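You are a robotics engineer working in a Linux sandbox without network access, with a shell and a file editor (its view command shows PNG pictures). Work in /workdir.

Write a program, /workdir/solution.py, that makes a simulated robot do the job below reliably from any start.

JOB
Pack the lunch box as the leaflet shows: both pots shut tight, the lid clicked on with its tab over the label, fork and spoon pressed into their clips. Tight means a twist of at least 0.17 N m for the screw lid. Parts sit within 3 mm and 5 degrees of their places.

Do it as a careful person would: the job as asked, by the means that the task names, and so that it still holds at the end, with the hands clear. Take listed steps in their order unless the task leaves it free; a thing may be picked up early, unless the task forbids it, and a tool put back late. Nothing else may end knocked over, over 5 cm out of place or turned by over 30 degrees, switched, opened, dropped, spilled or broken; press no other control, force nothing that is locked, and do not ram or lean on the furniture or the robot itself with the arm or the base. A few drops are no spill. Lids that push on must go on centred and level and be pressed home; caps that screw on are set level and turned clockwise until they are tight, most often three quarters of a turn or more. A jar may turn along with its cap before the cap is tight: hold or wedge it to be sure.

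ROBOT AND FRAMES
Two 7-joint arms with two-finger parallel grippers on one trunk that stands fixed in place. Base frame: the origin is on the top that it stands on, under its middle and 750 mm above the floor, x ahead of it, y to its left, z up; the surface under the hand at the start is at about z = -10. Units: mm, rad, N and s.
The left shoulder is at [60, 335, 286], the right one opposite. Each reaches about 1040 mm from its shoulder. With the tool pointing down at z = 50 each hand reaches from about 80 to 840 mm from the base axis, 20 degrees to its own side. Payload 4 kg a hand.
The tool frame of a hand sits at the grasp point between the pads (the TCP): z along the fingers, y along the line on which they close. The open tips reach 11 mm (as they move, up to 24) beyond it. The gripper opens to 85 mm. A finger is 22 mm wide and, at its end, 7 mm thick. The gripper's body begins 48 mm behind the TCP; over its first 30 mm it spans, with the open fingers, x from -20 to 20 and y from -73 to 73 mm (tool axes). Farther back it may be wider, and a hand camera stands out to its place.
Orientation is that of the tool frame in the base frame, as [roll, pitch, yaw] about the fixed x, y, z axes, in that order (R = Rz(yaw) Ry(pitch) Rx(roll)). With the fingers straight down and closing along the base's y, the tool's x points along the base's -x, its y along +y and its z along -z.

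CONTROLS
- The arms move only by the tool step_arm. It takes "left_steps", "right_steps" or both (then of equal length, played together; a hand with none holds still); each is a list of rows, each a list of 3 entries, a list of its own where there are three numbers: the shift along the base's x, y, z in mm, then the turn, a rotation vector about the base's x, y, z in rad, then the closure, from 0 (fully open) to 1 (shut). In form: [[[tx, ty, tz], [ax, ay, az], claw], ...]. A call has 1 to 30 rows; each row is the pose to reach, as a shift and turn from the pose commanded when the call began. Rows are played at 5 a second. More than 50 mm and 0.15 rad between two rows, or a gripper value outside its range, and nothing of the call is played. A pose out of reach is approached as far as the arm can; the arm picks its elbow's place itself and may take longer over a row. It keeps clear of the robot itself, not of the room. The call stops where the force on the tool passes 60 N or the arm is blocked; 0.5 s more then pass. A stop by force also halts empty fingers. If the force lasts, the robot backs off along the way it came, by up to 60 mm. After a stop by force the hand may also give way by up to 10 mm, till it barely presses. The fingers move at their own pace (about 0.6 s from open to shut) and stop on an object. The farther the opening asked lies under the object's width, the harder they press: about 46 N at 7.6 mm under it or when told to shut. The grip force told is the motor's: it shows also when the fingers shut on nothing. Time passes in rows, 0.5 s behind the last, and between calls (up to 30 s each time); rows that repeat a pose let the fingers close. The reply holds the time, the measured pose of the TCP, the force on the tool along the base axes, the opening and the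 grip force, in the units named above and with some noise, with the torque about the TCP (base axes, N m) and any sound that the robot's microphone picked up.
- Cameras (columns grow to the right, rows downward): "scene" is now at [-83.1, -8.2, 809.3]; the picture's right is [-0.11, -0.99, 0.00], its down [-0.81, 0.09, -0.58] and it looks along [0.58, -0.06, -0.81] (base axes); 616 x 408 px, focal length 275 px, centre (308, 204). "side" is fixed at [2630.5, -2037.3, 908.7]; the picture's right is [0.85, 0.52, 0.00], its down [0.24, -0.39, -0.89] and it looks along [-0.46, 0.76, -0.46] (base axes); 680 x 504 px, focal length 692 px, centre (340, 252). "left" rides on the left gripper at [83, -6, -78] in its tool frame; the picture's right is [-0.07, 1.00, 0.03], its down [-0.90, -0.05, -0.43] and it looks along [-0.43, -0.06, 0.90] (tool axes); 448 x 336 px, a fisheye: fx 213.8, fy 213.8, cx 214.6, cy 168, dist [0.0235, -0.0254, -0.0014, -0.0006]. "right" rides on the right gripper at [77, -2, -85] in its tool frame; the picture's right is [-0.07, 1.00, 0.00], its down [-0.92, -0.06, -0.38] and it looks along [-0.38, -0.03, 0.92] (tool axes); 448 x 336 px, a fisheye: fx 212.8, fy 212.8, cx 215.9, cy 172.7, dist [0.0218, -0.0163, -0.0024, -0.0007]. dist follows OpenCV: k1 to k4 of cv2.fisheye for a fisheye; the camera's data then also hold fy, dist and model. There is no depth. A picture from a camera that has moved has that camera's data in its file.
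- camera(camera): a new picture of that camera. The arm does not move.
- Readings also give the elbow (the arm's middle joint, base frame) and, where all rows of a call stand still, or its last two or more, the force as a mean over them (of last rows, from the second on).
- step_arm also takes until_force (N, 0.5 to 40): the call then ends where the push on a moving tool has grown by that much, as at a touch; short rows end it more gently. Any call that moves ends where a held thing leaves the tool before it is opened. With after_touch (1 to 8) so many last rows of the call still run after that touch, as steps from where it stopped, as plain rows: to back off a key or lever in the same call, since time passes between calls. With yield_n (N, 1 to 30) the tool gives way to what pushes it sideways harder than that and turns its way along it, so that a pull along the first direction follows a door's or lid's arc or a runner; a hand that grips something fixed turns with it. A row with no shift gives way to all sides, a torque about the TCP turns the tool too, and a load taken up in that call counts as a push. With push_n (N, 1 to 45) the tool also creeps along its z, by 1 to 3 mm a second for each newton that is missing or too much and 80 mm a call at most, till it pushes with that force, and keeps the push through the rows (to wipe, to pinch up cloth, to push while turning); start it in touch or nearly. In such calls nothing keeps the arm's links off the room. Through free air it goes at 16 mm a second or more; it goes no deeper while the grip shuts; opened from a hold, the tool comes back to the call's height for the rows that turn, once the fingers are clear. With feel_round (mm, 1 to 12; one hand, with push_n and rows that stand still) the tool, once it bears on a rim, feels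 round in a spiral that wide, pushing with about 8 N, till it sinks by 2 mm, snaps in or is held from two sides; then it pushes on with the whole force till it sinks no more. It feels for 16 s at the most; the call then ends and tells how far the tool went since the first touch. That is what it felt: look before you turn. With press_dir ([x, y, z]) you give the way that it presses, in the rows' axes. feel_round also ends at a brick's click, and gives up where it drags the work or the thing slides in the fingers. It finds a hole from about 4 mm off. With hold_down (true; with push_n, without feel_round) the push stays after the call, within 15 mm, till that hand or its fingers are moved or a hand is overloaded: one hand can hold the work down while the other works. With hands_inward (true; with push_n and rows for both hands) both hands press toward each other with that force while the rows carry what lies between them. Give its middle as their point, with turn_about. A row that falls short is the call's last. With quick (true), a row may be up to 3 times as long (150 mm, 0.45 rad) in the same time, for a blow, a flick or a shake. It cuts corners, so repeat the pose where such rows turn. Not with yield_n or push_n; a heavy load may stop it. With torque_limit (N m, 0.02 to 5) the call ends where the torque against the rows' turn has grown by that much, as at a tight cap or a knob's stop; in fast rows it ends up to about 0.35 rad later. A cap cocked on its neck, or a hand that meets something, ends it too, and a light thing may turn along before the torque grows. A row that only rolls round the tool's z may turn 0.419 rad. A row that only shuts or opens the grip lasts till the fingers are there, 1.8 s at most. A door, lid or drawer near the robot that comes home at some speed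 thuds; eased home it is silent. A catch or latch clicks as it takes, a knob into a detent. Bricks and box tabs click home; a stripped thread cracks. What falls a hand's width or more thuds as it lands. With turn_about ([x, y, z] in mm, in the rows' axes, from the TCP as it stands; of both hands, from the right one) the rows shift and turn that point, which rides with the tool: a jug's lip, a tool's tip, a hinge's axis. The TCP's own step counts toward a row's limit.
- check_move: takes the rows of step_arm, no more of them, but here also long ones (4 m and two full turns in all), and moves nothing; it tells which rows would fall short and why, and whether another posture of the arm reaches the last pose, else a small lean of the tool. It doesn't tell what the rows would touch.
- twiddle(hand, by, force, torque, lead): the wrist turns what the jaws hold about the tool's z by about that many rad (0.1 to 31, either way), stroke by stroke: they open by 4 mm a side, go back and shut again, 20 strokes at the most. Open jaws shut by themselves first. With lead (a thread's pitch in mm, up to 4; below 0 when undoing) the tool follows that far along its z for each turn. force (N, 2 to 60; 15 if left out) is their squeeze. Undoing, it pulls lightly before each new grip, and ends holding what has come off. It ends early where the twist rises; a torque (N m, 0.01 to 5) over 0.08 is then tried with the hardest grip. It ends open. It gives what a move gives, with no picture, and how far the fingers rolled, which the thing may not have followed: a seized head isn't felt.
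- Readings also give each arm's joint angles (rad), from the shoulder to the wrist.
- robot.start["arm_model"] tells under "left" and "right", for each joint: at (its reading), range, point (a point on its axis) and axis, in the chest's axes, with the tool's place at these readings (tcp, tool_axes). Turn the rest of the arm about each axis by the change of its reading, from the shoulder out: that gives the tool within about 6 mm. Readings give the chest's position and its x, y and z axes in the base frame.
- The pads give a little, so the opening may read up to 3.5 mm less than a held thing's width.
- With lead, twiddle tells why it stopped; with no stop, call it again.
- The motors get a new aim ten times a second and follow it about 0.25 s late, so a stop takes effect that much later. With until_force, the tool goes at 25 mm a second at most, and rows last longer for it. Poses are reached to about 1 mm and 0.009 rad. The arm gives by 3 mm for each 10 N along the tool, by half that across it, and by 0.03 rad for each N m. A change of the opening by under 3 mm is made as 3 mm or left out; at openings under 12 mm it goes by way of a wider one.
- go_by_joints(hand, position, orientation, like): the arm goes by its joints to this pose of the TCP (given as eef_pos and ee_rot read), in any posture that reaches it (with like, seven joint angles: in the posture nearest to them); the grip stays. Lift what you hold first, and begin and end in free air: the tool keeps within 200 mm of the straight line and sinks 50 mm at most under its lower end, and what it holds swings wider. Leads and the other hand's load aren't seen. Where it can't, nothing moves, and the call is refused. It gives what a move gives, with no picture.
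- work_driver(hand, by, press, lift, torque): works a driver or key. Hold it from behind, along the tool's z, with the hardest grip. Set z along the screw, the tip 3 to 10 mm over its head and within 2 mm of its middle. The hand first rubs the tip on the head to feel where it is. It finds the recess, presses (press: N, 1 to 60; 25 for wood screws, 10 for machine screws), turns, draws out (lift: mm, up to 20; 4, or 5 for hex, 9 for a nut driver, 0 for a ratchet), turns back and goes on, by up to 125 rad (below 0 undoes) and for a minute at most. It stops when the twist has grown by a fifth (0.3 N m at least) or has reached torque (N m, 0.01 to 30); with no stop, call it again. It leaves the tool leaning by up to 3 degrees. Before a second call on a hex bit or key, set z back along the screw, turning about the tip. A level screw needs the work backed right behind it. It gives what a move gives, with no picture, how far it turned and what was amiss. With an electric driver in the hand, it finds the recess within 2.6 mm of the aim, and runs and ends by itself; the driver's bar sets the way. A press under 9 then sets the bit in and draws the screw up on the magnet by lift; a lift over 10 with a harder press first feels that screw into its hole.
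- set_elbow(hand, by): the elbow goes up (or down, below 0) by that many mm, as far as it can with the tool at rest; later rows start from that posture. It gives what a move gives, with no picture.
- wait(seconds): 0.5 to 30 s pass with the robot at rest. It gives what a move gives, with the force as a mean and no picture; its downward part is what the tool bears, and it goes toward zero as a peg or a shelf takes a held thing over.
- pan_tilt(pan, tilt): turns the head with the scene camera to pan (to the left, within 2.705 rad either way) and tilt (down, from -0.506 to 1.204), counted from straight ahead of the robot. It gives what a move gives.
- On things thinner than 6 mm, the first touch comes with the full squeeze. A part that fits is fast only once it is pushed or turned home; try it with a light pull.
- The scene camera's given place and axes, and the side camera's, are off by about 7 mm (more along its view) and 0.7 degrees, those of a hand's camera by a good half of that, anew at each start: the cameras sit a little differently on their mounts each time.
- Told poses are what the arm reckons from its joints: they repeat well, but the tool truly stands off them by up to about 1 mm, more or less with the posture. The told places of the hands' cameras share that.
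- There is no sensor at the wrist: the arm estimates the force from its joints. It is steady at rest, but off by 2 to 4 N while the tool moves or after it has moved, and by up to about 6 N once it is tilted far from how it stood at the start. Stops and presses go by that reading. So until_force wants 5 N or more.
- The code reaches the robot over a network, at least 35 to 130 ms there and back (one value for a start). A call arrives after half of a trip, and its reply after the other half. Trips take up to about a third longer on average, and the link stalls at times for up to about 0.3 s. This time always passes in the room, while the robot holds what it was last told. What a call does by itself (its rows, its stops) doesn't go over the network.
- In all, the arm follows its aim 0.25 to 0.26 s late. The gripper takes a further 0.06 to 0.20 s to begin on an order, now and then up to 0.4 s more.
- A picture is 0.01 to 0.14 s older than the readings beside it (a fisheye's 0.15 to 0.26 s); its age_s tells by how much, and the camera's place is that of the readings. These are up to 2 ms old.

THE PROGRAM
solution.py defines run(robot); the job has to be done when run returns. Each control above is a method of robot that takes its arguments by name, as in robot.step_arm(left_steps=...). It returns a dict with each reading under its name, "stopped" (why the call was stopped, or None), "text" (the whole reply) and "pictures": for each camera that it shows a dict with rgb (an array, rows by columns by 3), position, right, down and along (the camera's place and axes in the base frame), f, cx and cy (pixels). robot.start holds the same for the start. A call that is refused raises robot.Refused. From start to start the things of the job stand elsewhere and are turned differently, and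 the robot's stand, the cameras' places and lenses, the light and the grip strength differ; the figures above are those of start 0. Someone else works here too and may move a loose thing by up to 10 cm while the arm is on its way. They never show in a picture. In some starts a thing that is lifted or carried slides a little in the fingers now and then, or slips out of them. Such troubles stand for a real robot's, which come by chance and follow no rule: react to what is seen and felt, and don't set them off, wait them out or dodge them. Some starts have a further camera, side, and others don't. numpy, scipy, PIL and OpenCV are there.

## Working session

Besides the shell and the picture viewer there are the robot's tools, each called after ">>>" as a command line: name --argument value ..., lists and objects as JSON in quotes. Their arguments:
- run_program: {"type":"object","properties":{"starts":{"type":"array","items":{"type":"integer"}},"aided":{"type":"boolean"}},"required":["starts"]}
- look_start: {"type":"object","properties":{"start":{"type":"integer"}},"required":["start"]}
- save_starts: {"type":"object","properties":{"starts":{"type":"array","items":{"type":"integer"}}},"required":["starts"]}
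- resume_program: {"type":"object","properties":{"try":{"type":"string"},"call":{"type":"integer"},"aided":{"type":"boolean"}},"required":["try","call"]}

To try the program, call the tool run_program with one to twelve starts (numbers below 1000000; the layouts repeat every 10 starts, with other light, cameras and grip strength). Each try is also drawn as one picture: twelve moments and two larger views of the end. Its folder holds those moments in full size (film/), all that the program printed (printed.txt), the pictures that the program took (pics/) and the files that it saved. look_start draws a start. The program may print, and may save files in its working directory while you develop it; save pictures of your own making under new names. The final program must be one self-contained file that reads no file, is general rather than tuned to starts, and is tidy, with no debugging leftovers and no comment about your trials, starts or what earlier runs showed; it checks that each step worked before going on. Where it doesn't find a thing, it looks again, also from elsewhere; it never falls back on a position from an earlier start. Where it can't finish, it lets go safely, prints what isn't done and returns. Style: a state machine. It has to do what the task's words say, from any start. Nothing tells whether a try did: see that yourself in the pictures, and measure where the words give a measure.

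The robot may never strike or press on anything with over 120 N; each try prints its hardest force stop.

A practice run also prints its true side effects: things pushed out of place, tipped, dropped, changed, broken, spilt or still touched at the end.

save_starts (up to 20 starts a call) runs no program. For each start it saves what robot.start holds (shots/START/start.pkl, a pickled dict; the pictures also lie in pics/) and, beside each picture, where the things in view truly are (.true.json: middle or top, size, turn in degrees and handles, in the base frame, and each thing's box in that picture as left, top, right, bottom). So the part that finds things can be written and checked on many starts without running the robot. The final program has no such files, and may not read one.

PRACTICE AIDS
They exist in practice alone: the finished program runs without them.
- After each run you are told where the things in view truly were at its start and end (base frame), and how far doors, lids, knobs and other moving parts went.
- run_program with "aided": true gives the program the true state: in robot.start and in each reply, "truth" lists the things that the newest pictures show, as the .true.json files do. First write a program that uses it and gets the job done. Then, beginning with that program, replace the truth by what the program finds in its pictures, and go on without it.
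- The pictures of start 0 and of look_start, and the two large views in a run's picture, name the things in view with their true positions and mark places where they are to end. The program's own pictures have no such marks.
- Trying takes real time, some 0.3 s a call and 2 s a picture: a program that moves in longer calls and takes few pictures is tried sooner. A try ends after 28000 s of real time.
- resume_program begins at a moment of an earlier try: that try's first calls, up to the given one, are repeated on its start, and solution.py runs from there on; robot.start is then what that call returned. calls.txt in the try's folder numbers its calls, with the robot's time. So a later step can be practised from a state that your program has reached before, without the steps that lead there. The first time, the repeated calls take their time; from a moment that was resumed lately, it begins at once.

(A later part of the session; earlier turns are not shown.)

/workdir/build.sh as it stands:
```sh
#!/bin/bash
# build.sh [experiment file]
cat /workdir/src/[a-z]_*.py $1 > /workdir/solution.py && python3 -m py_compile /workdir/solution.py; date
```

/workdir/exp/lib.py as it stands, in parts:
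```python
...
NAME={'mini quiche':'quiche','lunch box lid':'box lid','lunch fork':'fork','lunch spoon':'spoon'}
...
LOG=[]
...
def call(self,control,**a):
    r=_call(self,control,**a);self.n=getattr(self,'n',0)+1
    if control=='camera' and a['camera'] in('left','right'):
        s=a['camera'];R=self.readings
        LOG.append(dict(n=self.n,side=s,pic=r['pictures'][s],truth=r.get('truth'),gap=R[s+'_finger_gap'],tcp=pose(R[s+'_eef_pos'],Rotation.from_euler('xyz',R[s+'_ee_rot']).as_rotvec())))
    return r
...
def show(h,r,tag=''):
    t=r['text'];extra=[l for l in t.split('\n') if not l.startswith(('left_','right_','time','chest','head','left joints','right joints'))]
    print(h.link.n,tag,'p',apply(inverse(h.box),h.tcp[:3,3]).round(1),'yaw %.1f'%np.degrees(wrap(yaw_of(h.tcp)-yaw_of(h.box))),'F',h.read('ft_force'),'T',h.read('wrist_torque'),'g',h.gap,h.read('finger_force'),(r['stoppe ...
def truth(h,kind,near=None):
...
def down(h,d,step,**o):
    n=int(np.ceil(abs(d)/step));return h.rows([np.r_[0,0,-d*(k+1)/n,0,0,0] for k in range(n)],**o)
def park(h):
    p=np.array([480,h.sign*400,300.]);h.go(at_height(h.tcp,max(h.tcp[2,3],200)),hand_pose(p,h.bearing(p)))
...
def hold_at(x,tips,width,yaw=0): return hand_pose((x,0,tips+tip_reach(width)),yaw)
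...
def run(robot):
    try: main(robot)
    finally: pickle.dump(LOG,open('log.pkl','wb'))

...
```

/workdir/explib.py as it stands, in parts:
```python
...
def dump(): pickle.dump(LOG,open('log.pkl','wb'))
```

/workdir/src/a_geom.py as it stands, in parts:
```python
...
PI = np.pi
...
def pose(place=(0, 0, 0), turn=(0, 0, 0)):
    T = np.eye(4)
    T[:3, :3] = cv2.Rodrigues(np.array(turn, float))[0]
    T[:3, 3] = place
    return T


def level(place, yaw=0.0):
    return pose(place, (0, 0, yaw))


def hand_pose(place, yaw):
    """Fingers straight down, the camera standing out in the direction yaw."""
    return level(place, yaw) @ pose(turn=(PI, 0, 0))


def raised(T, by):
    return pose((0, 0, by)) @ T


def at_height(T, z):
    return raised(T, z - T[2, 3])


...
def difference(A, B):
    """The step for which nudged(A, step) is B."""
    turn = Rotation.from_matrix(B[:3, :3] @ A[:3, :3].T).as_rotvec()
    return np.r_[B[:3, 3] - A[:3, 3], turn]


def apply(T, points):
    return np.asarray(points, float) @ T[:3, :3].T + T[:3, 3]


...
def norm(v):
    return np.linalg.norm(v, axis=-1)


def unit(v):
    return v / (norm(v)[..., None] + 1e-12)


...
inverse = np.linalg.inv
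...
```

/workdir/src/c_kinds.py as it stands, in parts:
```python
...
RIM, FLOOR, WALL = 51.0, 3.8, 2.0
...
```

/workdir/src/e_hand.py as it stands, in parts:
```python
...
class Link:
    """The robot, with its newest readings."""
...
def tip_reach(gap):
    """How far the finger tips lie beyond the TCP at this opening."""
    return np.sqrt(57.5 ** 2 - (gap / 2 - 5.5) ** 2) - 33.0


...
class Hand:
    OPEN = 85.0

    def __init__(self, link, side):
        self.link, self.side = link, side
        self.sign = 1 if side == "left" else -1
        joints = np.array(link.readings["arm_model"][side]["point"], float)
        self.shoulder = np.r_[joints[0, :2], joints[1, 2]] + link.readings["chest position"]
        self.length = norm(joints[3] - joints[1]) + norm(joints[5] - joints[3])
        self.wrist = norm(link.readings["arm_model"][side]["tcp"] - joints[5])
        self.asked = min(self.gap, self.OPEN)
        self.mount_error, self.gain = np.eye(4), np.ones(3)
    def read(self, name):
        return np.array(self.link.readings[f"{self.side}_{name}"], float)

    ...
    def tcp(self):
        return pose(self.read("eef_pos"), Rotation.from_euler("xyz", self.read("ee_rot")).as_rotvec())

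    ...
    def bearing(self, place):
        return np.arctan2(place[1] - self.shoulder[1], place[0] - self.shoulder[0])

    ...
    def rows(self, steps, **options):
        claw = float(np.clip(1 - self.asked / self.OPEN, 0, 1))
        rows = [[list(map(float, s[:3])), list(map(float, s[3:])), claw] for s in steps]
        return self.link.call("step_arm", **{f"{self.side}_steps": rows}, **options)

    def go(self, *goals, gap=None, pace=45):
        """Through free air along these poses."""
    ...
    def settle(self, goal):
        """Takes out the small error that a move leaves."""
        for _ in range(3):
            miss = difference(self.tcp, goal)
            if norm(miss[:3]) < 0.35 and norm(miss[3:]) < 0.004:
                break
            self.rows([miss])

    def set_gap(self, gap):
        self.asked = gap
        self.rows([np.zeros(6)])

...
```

```bash
cd /workdir && sed 's/stopped in row \(..\).*/STOP \1/' runs/009_start0/printed.txt | head -118 | cut -c1-220
```

```text
2 turn p [-67.6 -42.5  64.9] yaw -62.7 F [-0.4  0.1 44.3] T [-0.19  0.36  0.01] g 25.5 10.0  
      [('long', [488.0, -129.0, 24.0], -86.0), ('rais', [532.0, -195.0, 23.0], -170.0), ('scre', [532.0, -195.0, 37.0], -109.0)]
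4 turn p [-68.1 -42.5  64.9] yaw -76.9 F [-1.5 -2.3 43.9] T [0.05 0.42 0.01] g 25.5 9.5  
5 turn p [-67.9 -42.3  64.9] yaw -90.6 F [ 0.5 -2.  43.9] T [-0.13  0.42 -0.02] g 25.5 9.5  
6 turn p [-67.5 -42.2  64.9] yaw -104.4 F [ 0.4 -3.4 44.2] T [-0.01  0.38 -0.17] g 25.5 9.6  
      [('long', [488.0, -128.0, 24.0], -86.0), ('rais', [531.0, -195.0, 23.0], 149.0), ('scre', [531.0, -195.0, 37.0], -150.0)]
8 turn p [-67.7 -42.   65. ] yaw -118.2 F [-1.3 -2.6 42.5] T [-0.28  0.14 -0.18] g 25.5 9.0  
9 turn p [-67.6 -42.2  64.9] yaw -131.7 F [ 0.  -2.9 46.3] T [-0.08  0.39 -0.05] g 25.5 9.3  
10 turn p [-67.9 -42.2  64.9] yaw -145.2 F [-0.7 -1.5 42.5] T [-0.23  0.24 -0.05] g 25.5 9.4  
      [('long', [488.0, -128.0, 24.0], -86.0), ('rais', [530.0, -195.0, 23.0], 108.0), ('scre', [530.0, -195.0, 37.0], 169.0)]
12 turn p [-67.4 -41.8  65. ] yaw -159.2 F [ 2.  -3.6 43.5] T [0.06 0.56 0.18] g 25.3 9.2  
13 turn p [-68.1 -41.5  64.8] yaw -173.0 F [-2.3 -4.9 44.7] T [ 0.03  0.23 -0.05] g 25.3 8.2  
14 turn p [-67.5 -41.5  64.7] yaw 173.3 F [-2.2 -4.1 43.9] T [0.16 0.2  0.02] g 25.3 7.8  
      [('long', [489.0, -128.0, 24.0], -87.0), ('rais', [529.0, -194.0, 23.0], 67.0), ('scre', [529.0, -194.0, 37.0], 127.0)]
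16 up p [-67.6 -32.1  74.2] yaw 173.1 F [ 0.1 -0.9 -1.2] T [ 0.09  0.   -0.2 ] g 26.4 0.2 STOP 9 
22 free p [-67.  -42.1  68.6] yaw 40.0 F [-0.5 -1.5 -0.1] T [ 0.32  0.   -0.18] g 26.4 0.1  
23 free p [-66.  -41.9  68.8] yaw 26.3 F [ 0.9 -1.2 -1.5] T [ 0.23  0.19 -0.06] g 26.4 0.1  
24 free p [-66.4 -42.2  69. ] yaw 12.7 F [-1.1 -1.3 -0.9] T [ 0.31 -0.01 -0.26] g 26.4 0.0  
25 free p [-65.8 -41.9  68.9] yaw -1.2 F [-0.7 -0.7 -1.2] T [ 0.33  0.08 -0.3 ] g 26.4 0.0  
26 turn p [-66.8 -44.2  65.2] yaw -14.9 F [-0.7 -2.4 16. ] T [ 0.09  0.37 -0.11] g 24.0 3.7  
27 turn p [-65.9 -42.6  64.7] yaw -28.6 F [-1.4 -0.7 14.6] T [ 0.24  0.41 -0.04] g 26.4 2.3  
28 turn p [-67.1 -42.4  64.6] yaw -42.0 F [ 0.3 -0.4 14. ] T [ 0.08  0.34 -0.17] g 26.8 3.8  
29 turn p [-66.9 -42.6  64.4] yaw -55.9 F [-2.4 -0.9 16.6] T [ 0.15  0.21 -0.24] g 26.8 3.7  
      [('long', [489.0, -128.0, 24.0], -87.0), ('rais', [524.0, -187.0, 23.0], 17.0), ('scre', [524.0, -187.0, 38.0], 77.0)]
31 turn p [-67.2 -43.6  64.6] yaw -69.5 F [-2.6 -3.2 31. ] T [ 0.14  0.45 -0.13] g 24.9 7.5  
32 turn p [-68.2 -42.7  64.6] yaw -83.1 F [-1.3 -3.7 29.5] T [0.23 0.23 0.07] g 24.9 7.1  
33 turn p [-68.5 -41.9  64.4] yaw -97.3 F [-1.2 -5.  29.7] T [0.19 0.29 0.02] g 24.9 7.0  
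34 turn p [-68.1 -41.8  64.4] yaw -110.7 F [-1.  -4.9 29.9] T [ 0.36  0.29 -0.04] g 24.9 8.1  
      [('long', [489.0, -127.0, 24.0], -86.0), ('rais', [532.0, -185.0, 23.0], -34.0), ('scre', [532.0, -185.0, 38.0], 26.0)]
36 turn p [-66.9 -43.6  64.3] yaw -124.5 F [-3.5 -3.8 43.7] T [ 0.08  0.28 -0.01] g 25.3 9.0  
37 turn p [-66.7 -43.3  64.2] yaw -138.4 F [-0.1 -1.9 43.6] T [ 0.09  0.32 -0.08] g 24.9 6.9  
38 turn p [-66.4 -43.3  64. ] yaw -152.1 F [ 1.3 -2.4 44.2] T [0.39 0.21 0.12] g 25.3 7.9  
39 turn p [-66.4 -42.4  63.9] yaw -165.7 F [ 0.1 -0.7 44.9] T [0.11 0.27 0.03] g 24.9 7.1  
      [('long', [490.0, -127.0, 24.0], -86.0), ('rais', [541.0, -188.0, 23.0], -87.0), ('scre', [541.0, -188.0, 37.0], -27.0)]
41 15 p [-67.1 -41.   65.4] yaw -166.0 F [ 0.2 -0.9  1.3] T [ 0.1   0.13 -0.02] g 26.8 0.2 STOP 3 
42 slide p [-66.3 -41.9  64.7] yaw -166.1 F [ 0.4  0.1 14. ] T [ 0.02 -0.12 -0.2 ] g 24.4 4.6  
43 slide p [-66.2 -41.6  64.6] yaw -166.0 F [ 2.4  0.1 14.2] T [ 0.05 -0.19 -0.19] g 24.4 5.2  
44 slide p [-66.  -39.6  64.8] yaw -166.2 F [ 3.2  0.2 14.2] T [-0.04 -0.26 -0.17] g 24.4 5.3  
45 slide p [-65.9 -37.4  64.4] yaw -166.1 F [ 3.   0.1 14.5] T [ 0.25 -0.22 -0.15] g 24.4 5.2  
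46 slide p [-66.1 -35.5  64.6] yaw -166.1 F [ 3.6  0.3 14.3] T [ 0.22 -0.01 -0.05] g 24.4 5.6  
      [('long', [489.0, -127.0, 24.0], -87.0), ('rais', [535.0, -188.0, 23.0], -87.0), ('scre', [535.0, -188.0, 38.0], -27.0)]
rebox [ 5.9   3.71  0.    0.    0.   -0.02] 0.7991967871485943
  truth raisin pot [-63.9 -36.3  20.9] z [6.0, 41.0] yaw 179.6 tilt 0
snap lid fit [0.41 0.32 0.   0.   0.   0.  ] 0.9625
66 grip p [179.4  57.1  23.9] yaw -58.9 F [-0.8 -0.5 -0.1] T [-0.02 -0.07  0.17] g 47.5 46.0  
  truth snap lid [-71.5  37.3  62.9] z [59.0, 71.0] yaw 36.6 tilt 0
  truth dip pot [-72.5  38.3  20.9] z [6.0, 41.0] yaw -58.4 tilt 0
78 down p [-70.   37.1  61. ] yaw -134.9 F [-1.  -0.5  1.5] T [-0.05 -0.09  0.22] g 47.5 45.6 STOP 10
  truth snap lid [-70.5  37.2  42.9] z [39.0, 51.0] yaw 36.6 tilt 1
80 press p [-70.6  36.2  55.2] yaw -134.9 F [-1.2  1.2  4.5] T [-0.03  0.04  0.21] g 47.5 45.7  
81 press p [-71.   36.2  54.9] yaw -134.9 F [-2.8  3.8 17.4] T [0.1  0.05 0.2 ] g 47.5 45.5  
82 press p [-71.4  36.   53.7] yaw -134.9 F [-3.   3.1 25.1] T [0.09 0.   0.27] g 47.5 45.5  heard: snap
83 press p [-71.7  35.9  49.7] yaw -134.9 F [-0.1  2.5 29.6] T [-0.07  0.    0.39] g 47.5 45.7  
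84 press p [-71.6  36.1  36. ] yaw -135.0 F [-0.8  1.1 30.7] T [-0.19 -0.08  0.45] g 47.3 44.4  
85 unload p [-65.6  40.3  36.2] yaw -135.1 F [ 1.3 -1.8  6.8] T [-0.04 -0.22  0.11] g 47.3 43.0  
  truth snap lid [-60.2  42.6  35.9] z [32.0, 44.0] yaw 33.6 tilt 0
rebox [-4.58  6.15  0.    0.    0.   -0.01] 0.8455598455598455
baking cup fit [0.55 0.08 0.   0.   0.   0.  ] 0.9764705882352941
102 grip p [160.5 -41.7  34.3] yaw -93.1 F [-0.5  0.6  1. ] T [-0.09 -0.02  0.22] g 49.3 0.1  
  truth baking cup [161.3 -40.2  10.9] z [2.0, 24.0] yaw 2.0 tilt 0
109 low p [ 0.2 36.9 42.9] yaw -134.9 F [-0.2  0.6  2.2] T [-0.11 -0.15  0.36] g 49.3 0.1  
110 down p [ 0.5 37.1 38. ] yaw -134.9 F [-0.9  0.5  1.1] T [-0.09 -0.26  0.36] g 49.3 0.0  
111 open p [ 0.5 37.1 38. ] yaw -135.1 F [-1.   0.4  1.4] T [-0.1  -0.21  0.29] g 56.3 0.1  
  truth baking cup [161.3 -40.2  10.9] z [2.0, 24.0] yaw 2.0 tilt 0
baking cup fit [0.99 0.11 0.   0.   0.   0.  ] 0.9882352941176471
121 grip p [243.4 -39.4  34.7] yaw -59.1 F [-0.7  0.3  0.8] T [-0.1   0.    0.18] g 46.0 0.3  
  truth baking cup [161.3 -40.2  10.9] z [2.0, 24.0] yaw 2.0 tilt 0
130 low p [  0.7 -36.6  42.5] yaw -134.9 F [0.3 1.1 1.2] T [-0.2   0.05  0.38] g 46.0 0.0  
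131 down p [  0.6 -36.3  37.9] yaw -134.9 F [0.1 0.3 1.9] T [-0.04  0.02  0.32] g 46.0 0.0  
132 open p [  0.6 -36.3  37.9] yaw -134.9 F [0.2 0.1 2.1] T [0.   0.04 0.31] g 57.2 0.1  
  truth baking cup [161.3 -40.2  10.9] z [2.0, 24.0] yaw 2.0 tilt 0
quiche fit [0.06 0.17 0.   0.   0.   0.  ] 0.9868421052631579
146 grip p [ 224.1 -108.7   42.1] yaw -2.6 F [1.  0.2 1.2] T [-0.14  0.16  0.25] g 44.9 1.9  
  truth quiche [ 0.2 37.4 70.9] z [60.0, 86.0] yaw 33.0 tilt 0
155 low p [-0.3 36.4 51.3] yaw -135.3 F [0.3 0.8 0.5] T [-0.24  0.03  0.36] g 44.9 1.3  
156 down p [-0.6 36.1 47. ] yaw -135.3 F [ 0.8 -0.4  0.6] T [-0.04  0.08  0.36] g 44.9 1.3  
157 open p [-0.6 36.2 47. ] yaw -135.3 F [ 0.6 -0.4  0.8] T [-0.04  0.05  0.35] g 51.7 0.1  
  truth quiche [-0.8 36.5 15.9] z [6.0, 31.0] yaw 33.0 tilt 0
quiche fit [0.16 0.01 0.   0.   0.   0.  ] 0.9210526315789473
171 grip p [228.2 105.9  42.1] yaw 25.6 F [-1.9  1.5  1.6] T [-0.21 -0.33  0.22] g 43.1 4.3  
  truth quiche [ -0.7 -35.6  70.9] z [59.0, 86.0] yaw -42.0 tilt 0
181 low p [  0.6 -36.8  51.3] yaw -134.7 F [-0.8  2.2 -0.3] T [-0.31 -0.19  0.44] g 43.1 4.5  
182 down p [  0.4 -36.9  46.2] yaw -134.7 F [-0.8  1.9  0. ] T [-0.25 -0.17  0.4 ] g 43.1 4.4  
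183 open p [  0.6 -36.7  46.9] yaw -134.7 F [-1.   1.9  0.3] T [-0.25 -0.17  0.33] g 51.3 0.0  
  truth quiche [  0.3 -36.7  15.9] z [6.0, 31.0] yaw -42.0 tilt 0
rebox [ 0.14 -0.77  0.    0.    0.    0.03] 0.876425855513308
clementine fit [0.63 1.63 0.   0.   0.   0.  ] 0.9647058823529412
200 grip p [327.8 -25.1  40.5] yaw -4.5 F [-0.1  0.8 -0.7] T [-0.2   0.02  0.18] g 47.5 4.1  
  truth clementine [71.2 36.8 75.9] z [58.0, 97.0] yaw 163.3 tilt 0
209 low p [70.3 36.9 48.4] yaw -135.2 F [-0.3  0.8  0.6] T [-0.07 -0.05  0.19] g 47.5 3.8  
210 down p [70.4 36.9 44.5] yaw -135.2 F [-0.8  1.8  1.3] T [-0.23 -0.15  0.13] g 47.5 3.8  
211 open p [70.4 36.7 44. ] yaw -134.8 F [-0.5  1.2  1.2] T [-0.15 -0.1   0.14] g 53.9 0.1  
  truth clementine [71.3 37.8 22.9] z [6.0, 44.0] yaw 163.3 tilt 0
ice pack fit [ 0.71 -0.06  0.    0.    0.   -0.01] 1.0
224 grip p [335.4 108.6  37.8] yaw -17.0 F [-0.1  0.2  0.9] T [-0.08 -0.01  0.11] g 51.3 22.0  
  truth ice pack [ 69.3 -36.3  67.9] z [58.0, 83.0] yaw 90.3 tilt 0
231 down p [ 70.4 -36.3  68.8] yaw 179.9 F [-1.6  1.7  0.2] T [-0.25 -0.14  0.32] g 51.3 22.9  
232 down p [ 70.5 -36.3  65.8] yaw 179.9 F [-0.5  1.3  0.1] T [-0.23 -0.06  0.32] g 51.3 22.7  
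233 down p [ 70.2 -36.4  65.6] yaw -179.9 F [-1.9  2.9  5.3] T [-0.24 -0.15  0.32] g 51.3 22.9  
235 open p [ 70.  -36.7  66.6] yaw -179.9 F [-0.2  1.4  0.6] T [-0.24  0.    0.25] g 55.2 0.1  
  truth ice pack [ 69.2 -37.3  15.9] z [6.0, 30.0] yaw 89.3 tilt 0
rebox [ 1.66  1.04  0.    0.    0.   -0.01] 0.8492366412213741
rebox [ 2.62  9.83  0.    0.    0.   -0.  ] 0.8568702290076335
box lid fit [ 0.68 -0.33  0.    0.    0.    0.01] 0.8791946308724832
258 grip p [-250.9   39.4   38.8] yaw -179.5 F [-1.2 -0.1  0.8] T [ 0.33 -0.05  0.02] g 13.2 45.4  
  truth box lid [ 1.4 -2.8 68.9] z [56.0, 86.0] yaw 0.2 tilt 0
271 down p [-0.  -0.4 83.6] yaw -0.0 F [0.6 0.5 0.9] T [ 0.01  0.23 -0.03] g 13.2 45.6 STOP 12
  truth box lid [ 0.4 -2.7 58.9] z [47.0, 75.0] yaw 0.2 tilt 0
273 press p [-0.1 -0.6 83.5] yaw 0.1 F [-1.8 -0.8  9. ] T [-0.06  0.15  0.01] g 13.2 46.6  
274 press p [ 0.  -0.8 83.4] yaw 0.1 F [-2.3 -2.  16.4] T [-0.1   0.27  0.03] g 13.2 46.6  
275 press p [ 0.1 -0.9 83.3] yaw 0.1 F [-2.9 -2.  25.4] T [-0.15  0.42  0.01] g 13.2 46.4  
276 press p [ 0.1 -0.2 82.3] yaw 0.1 F [-4.9 -4.4 32.8] T [0.13 0.43 0.06] g 13.2 46.2  heard: snap
277 press p [ 0.1 -0.2 82.3] yaw 0.1 F [-3.8 -2.9 40.7] T [ 0.01  0.49 -0.02] g 13.2 45.3  
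278 press p [ 0.2 -0.3 82.2] yaw 0.2 F [-4.6 -2.1 44.2] T [ 0.03  0.49 -0.04] g 13.2 46.3  
279 unload p [-2.2  3.6 82.3] yaw 0.1 F [ 2.3 -0.2  3.8] T [ 0.28  0.08 -0.27] g 13.2 45.8  
  truth box lid [-1.3  1.4 57.9] z [45.0, 74.0] yaw 0.2 tilt 0
calls 282
```

```bash
cd /workdir && python3 - <<'E'
s=open('src/e_hand.py').read()
a=s.index('    def set_gap(self')
s=s[:a]+'''    def jacobian(self):
        model, T = self.link.readings["arm_model"][self.side], pose(self.link.readings["chest position"])
        columns = []
        for point, axis, angle in zip(np.array(model["point"]), np.array(model["axis"]),
                                      self.read("joint angles") - model["at"]):
            turning = T[:3, :3] @ axis
            columns.append(np.r_[np.cross(turning, self.tcp[:3, 3] - apply(T, point)), turning])
            T = T @ pose(point, angle * axis) @ pose(-point)
        return np.array(columns).T

    def give(self):
        """The step of the aim that adds one newton of push straight down, and none sideways."""
        J = self.jacobian()
        return -J @ (J[2] / self.STIFFNESS)

'''+s[a:]
s=s.replace("    OPEN = 85.0\n","    OPEN = 85.0\n    STIFFNESS = np.array([1.0, 1.0, 1.0, 1.0, 0.25, 0.25, 0.25]) * 1e6  # of the joints, N mm / rad\n")
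open('src/e_hand.py','w').write(s)
s=open('exp/lib.py').read()
s=s.replace("(r['stopped'] or '')[:90],' '.join(extra)[:260]","(r['stopped'] or '')[11:60],' '.join(e for e in extra if not e.startswith('stopped'))[:160]")
s=s.replace("pickle.dump(LOG,open('log.pkl','wb'))","pickle.dump(LOG,open('log.pkl','wb'));pickle.dump(DATA,open('data.pkl','wb'))").replace("LOG=[]","LOG=[];DATA=[]")
open('exp/lib.py','w').write(s)
E
cat > exp/e5.py <<'E'

def line(h,step,n,**o): return h.rows([step*(k+1)/n for k in range(n)],**o)
def press(h,f,zero,load):
    for k in range(4):
        miss=f-(h.read('ft_force')-zero)[2]
        if abs(miss)<1.5: break
        st=h.give()*miss*(.8 if miss>10 else 1);T0=h.tcp;W0=np.r_[h.read('ft_force'),h.read('wrist_torque')]
        r=line(h,st,int(abs(st[2])/2.5)+1);load+=st
        DATA.append(dict(J=h.jacobian(),cmd=st,moved=difference(T0,h.tcp),W=np.r_[h.read('ft_force'),h.read('wrist_torque')]-W0,W0=W0,stopped=r['stopped']))
        if r['stopped'] or 'heard' in r['text']: show(h,r,'press')
def main(robot):
    link=Link(robot);L=Hand(link,'left');R=Hand(link,'right')
    T=robot.start['truth']
    lid=[t for t in T if t['name']=='lunch box lid'][0];cup=[t for t in T if t['name']=='baking cup'][0]
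    sc=lid['size'][0]/223;a=np.radians(cup['yaw']);print('scale',sc)
    bx=apply(level(cup['centre'],a),np.array([-169.5,45.1,0])*sc);z=bx[2]=lid['foot_top_z'][0]
    L.box=R.box=B=level(bx,a);h=L
    def now(kind,cam='scene'):
        c=[t for t in robot.camera(camera=cam)['truth'] if NAME.get(t['name'],t['name'])==kind]
        return min(c,key=lambda t:norm(h.tcp[:3,3]-t['centre']))
    def grab(t,tips,w,ask):
        c=np.r_[t['centre'][:2],z];others=[np.array(o['centre'][:2]) for o in T if o is not t and o['size'][0]<60]+[apply(B,[85,y,0])[:2] for y in range(-60,61,20)]+[apply(B,[x,185,0])[:2] for x in range(100,400,20)]
        yaw=max(np.arange(-1.5,1.6,.15)+h.bearing(c),key=lambda y:min(norm(c[:2]+s*40*np.array([-np.sin(y),np.cos(y)])-o) for s in(1,-1) for o in others))
        G=level(c,yaw)@hold_at(0,tips*sc,w*sc);h.go(at_height(h.tcp,max(h.tcp[2,3],110)),at_height(G,110),gap=w*sc+12)
        G[:2,3]=now(NAME.get(t['name'],t['name']),h.side)['centre'][:2];h.go(raised(G,30),G,pace=20);h.settle(G);h.set_gap(ask);return G
    first=lambda n:[t for t in T if t['name']==n][0]
    park(R);link.call('set_elbow',hand='left',by=150)
    G=grab(cup,12,53,44*sc);out=[]
    for g in (44,40,36,32):
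        h.set_gap(g*sc);f=h.read('finger_force');r=down(h,-12,4);t=now('baking cup','left');out.append((g,h.gap,float(f),t['foot_top_z'][0]-z,t['tilt'],bool(r['stopped'])));h.go(G,pace=5)
    print('cup',out);h.set_gap(62)
    grab(first('raisin pot'),25.5,41,35);c=apply(B,[0,0,FLOOR*sc]);G=level(c,a-PI/2)@hold_at(0,25.5*sc,41)
    h.go(raised(h.tcp,65),raised(G,62),raised(G,8),pace=25);h.go(G,pace=3);h.set_gap(50);h.go(raised(G,60));c[:2]=now('raisin pot','left')['centre'][:2]
    grab(first('screw lid'),3,48,0);G=level(c,a-PI/2)@hold_at(0,(34.7+3)*sc,48)
    h.go(raised(h.tcp,65),raised(G,28),raised(G,3),pace=25);h.settle(raised(G,3));down(h,12,1,until_force=6);h.set_gap(58);h.go(raised(G,60));park(L);h=R
    h.go(at_height(hand_pose(c,h.bearing(c)+2.3),110),gap=60);t=now('screw lid','right');print('cap on',t['foot_top_z'][0]-z,t['tilt'],np.array(t['centre'][:2])-c[:2]);c=np.r_[t['centre'][:2],t['foot_top_z'][1]+tip_reach(28)]
    def rel():
        T=robot.camera(camera='right')['truth'];p,q=[[t for t in T if t['name']==n][0] for n in('raisin pot','screw lid')];return (q['yaw']-p['yaw'])%360,p['yaw'],q['centre']
    for k in range(3):
        G=hand_pose(c,h.bearing(c)+2.5);h.go(raised(G,12),raised(G,1),gap=28);h.settle(raised(G,1));zero=h.read('ft_force')
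        down(h,10,1,until_force=6);load=np.zeros(6)
        if k==2:break
        press(h,12,zero,load);line(h,np.r_[0,0,-2.7,0,0,-4.2],16);print('spun',rel(),h.read('ft_force'));line(h,-load,3);down(h,-8,4);c[2]-=2
    turn=np.r_[0,0,0,0,0,-.05]
    for p in (0,25,52):
        if p: press(h,p,zero,load)
        else: down(h,-2,2)
        Tz=[]
        for k in range(10): line(h,turn*3,3);Tz.append(h.read('wrist_torque')[2])
        print('push',p,h.read('ft_force')-zero,'Tz',np.mean(Tz).round(3),np.array(Tz),rel())
    for s in (1,-1,-1,1):
        line(h,np.r_[5*s*B[:3,0],0,0,0],5);print('slide',s,(h.read('ft_force')-zero)@B[:3,:3],apply(inverse(B),h.tcp[:3,3]),rel() if s<0 else '')
    line(h,-load,6);down(h,-3,3);print(rel());c[:2]=rel()[2][:2]
    G=hand_pose(c,h.bearing(c)+2);h.go(raised(G,6),raised(G,3));h.settle(raised(G,3))
    print('free',[(lim,(line(h,turn*3,6,torque_limit=lim)['stopped'] or '')[15:17]) for lim in (.05,.05,.1,.1,.15,.15)])
    down(h,10,1,until_force=6);out=[]
    for lim in (.1,.15,.2,.25,.3,.35):
        d=unit(h.give()[:3]).tolist()
        h.rows(Z*4,push_n=45,press_dir=d);T0=h.read('wrist_torque')[2];r=line(h,turn*3,6,torque_limit=lim);out.append((lim,(r['stopped'] or '')[15:17],float(T0),float(h.read('wrist_torque')[2]),float(h.read('ft_force')[2])))
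        line(h,-h.give()*h.read('ft_force')[2],4)
    print('loaded',out,rel());down(h,-10,5);down(h,-60,15)
E
./build.sh "exp/lib.py exp/e5.py"
```

```text
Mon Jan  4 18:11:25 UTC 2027
```

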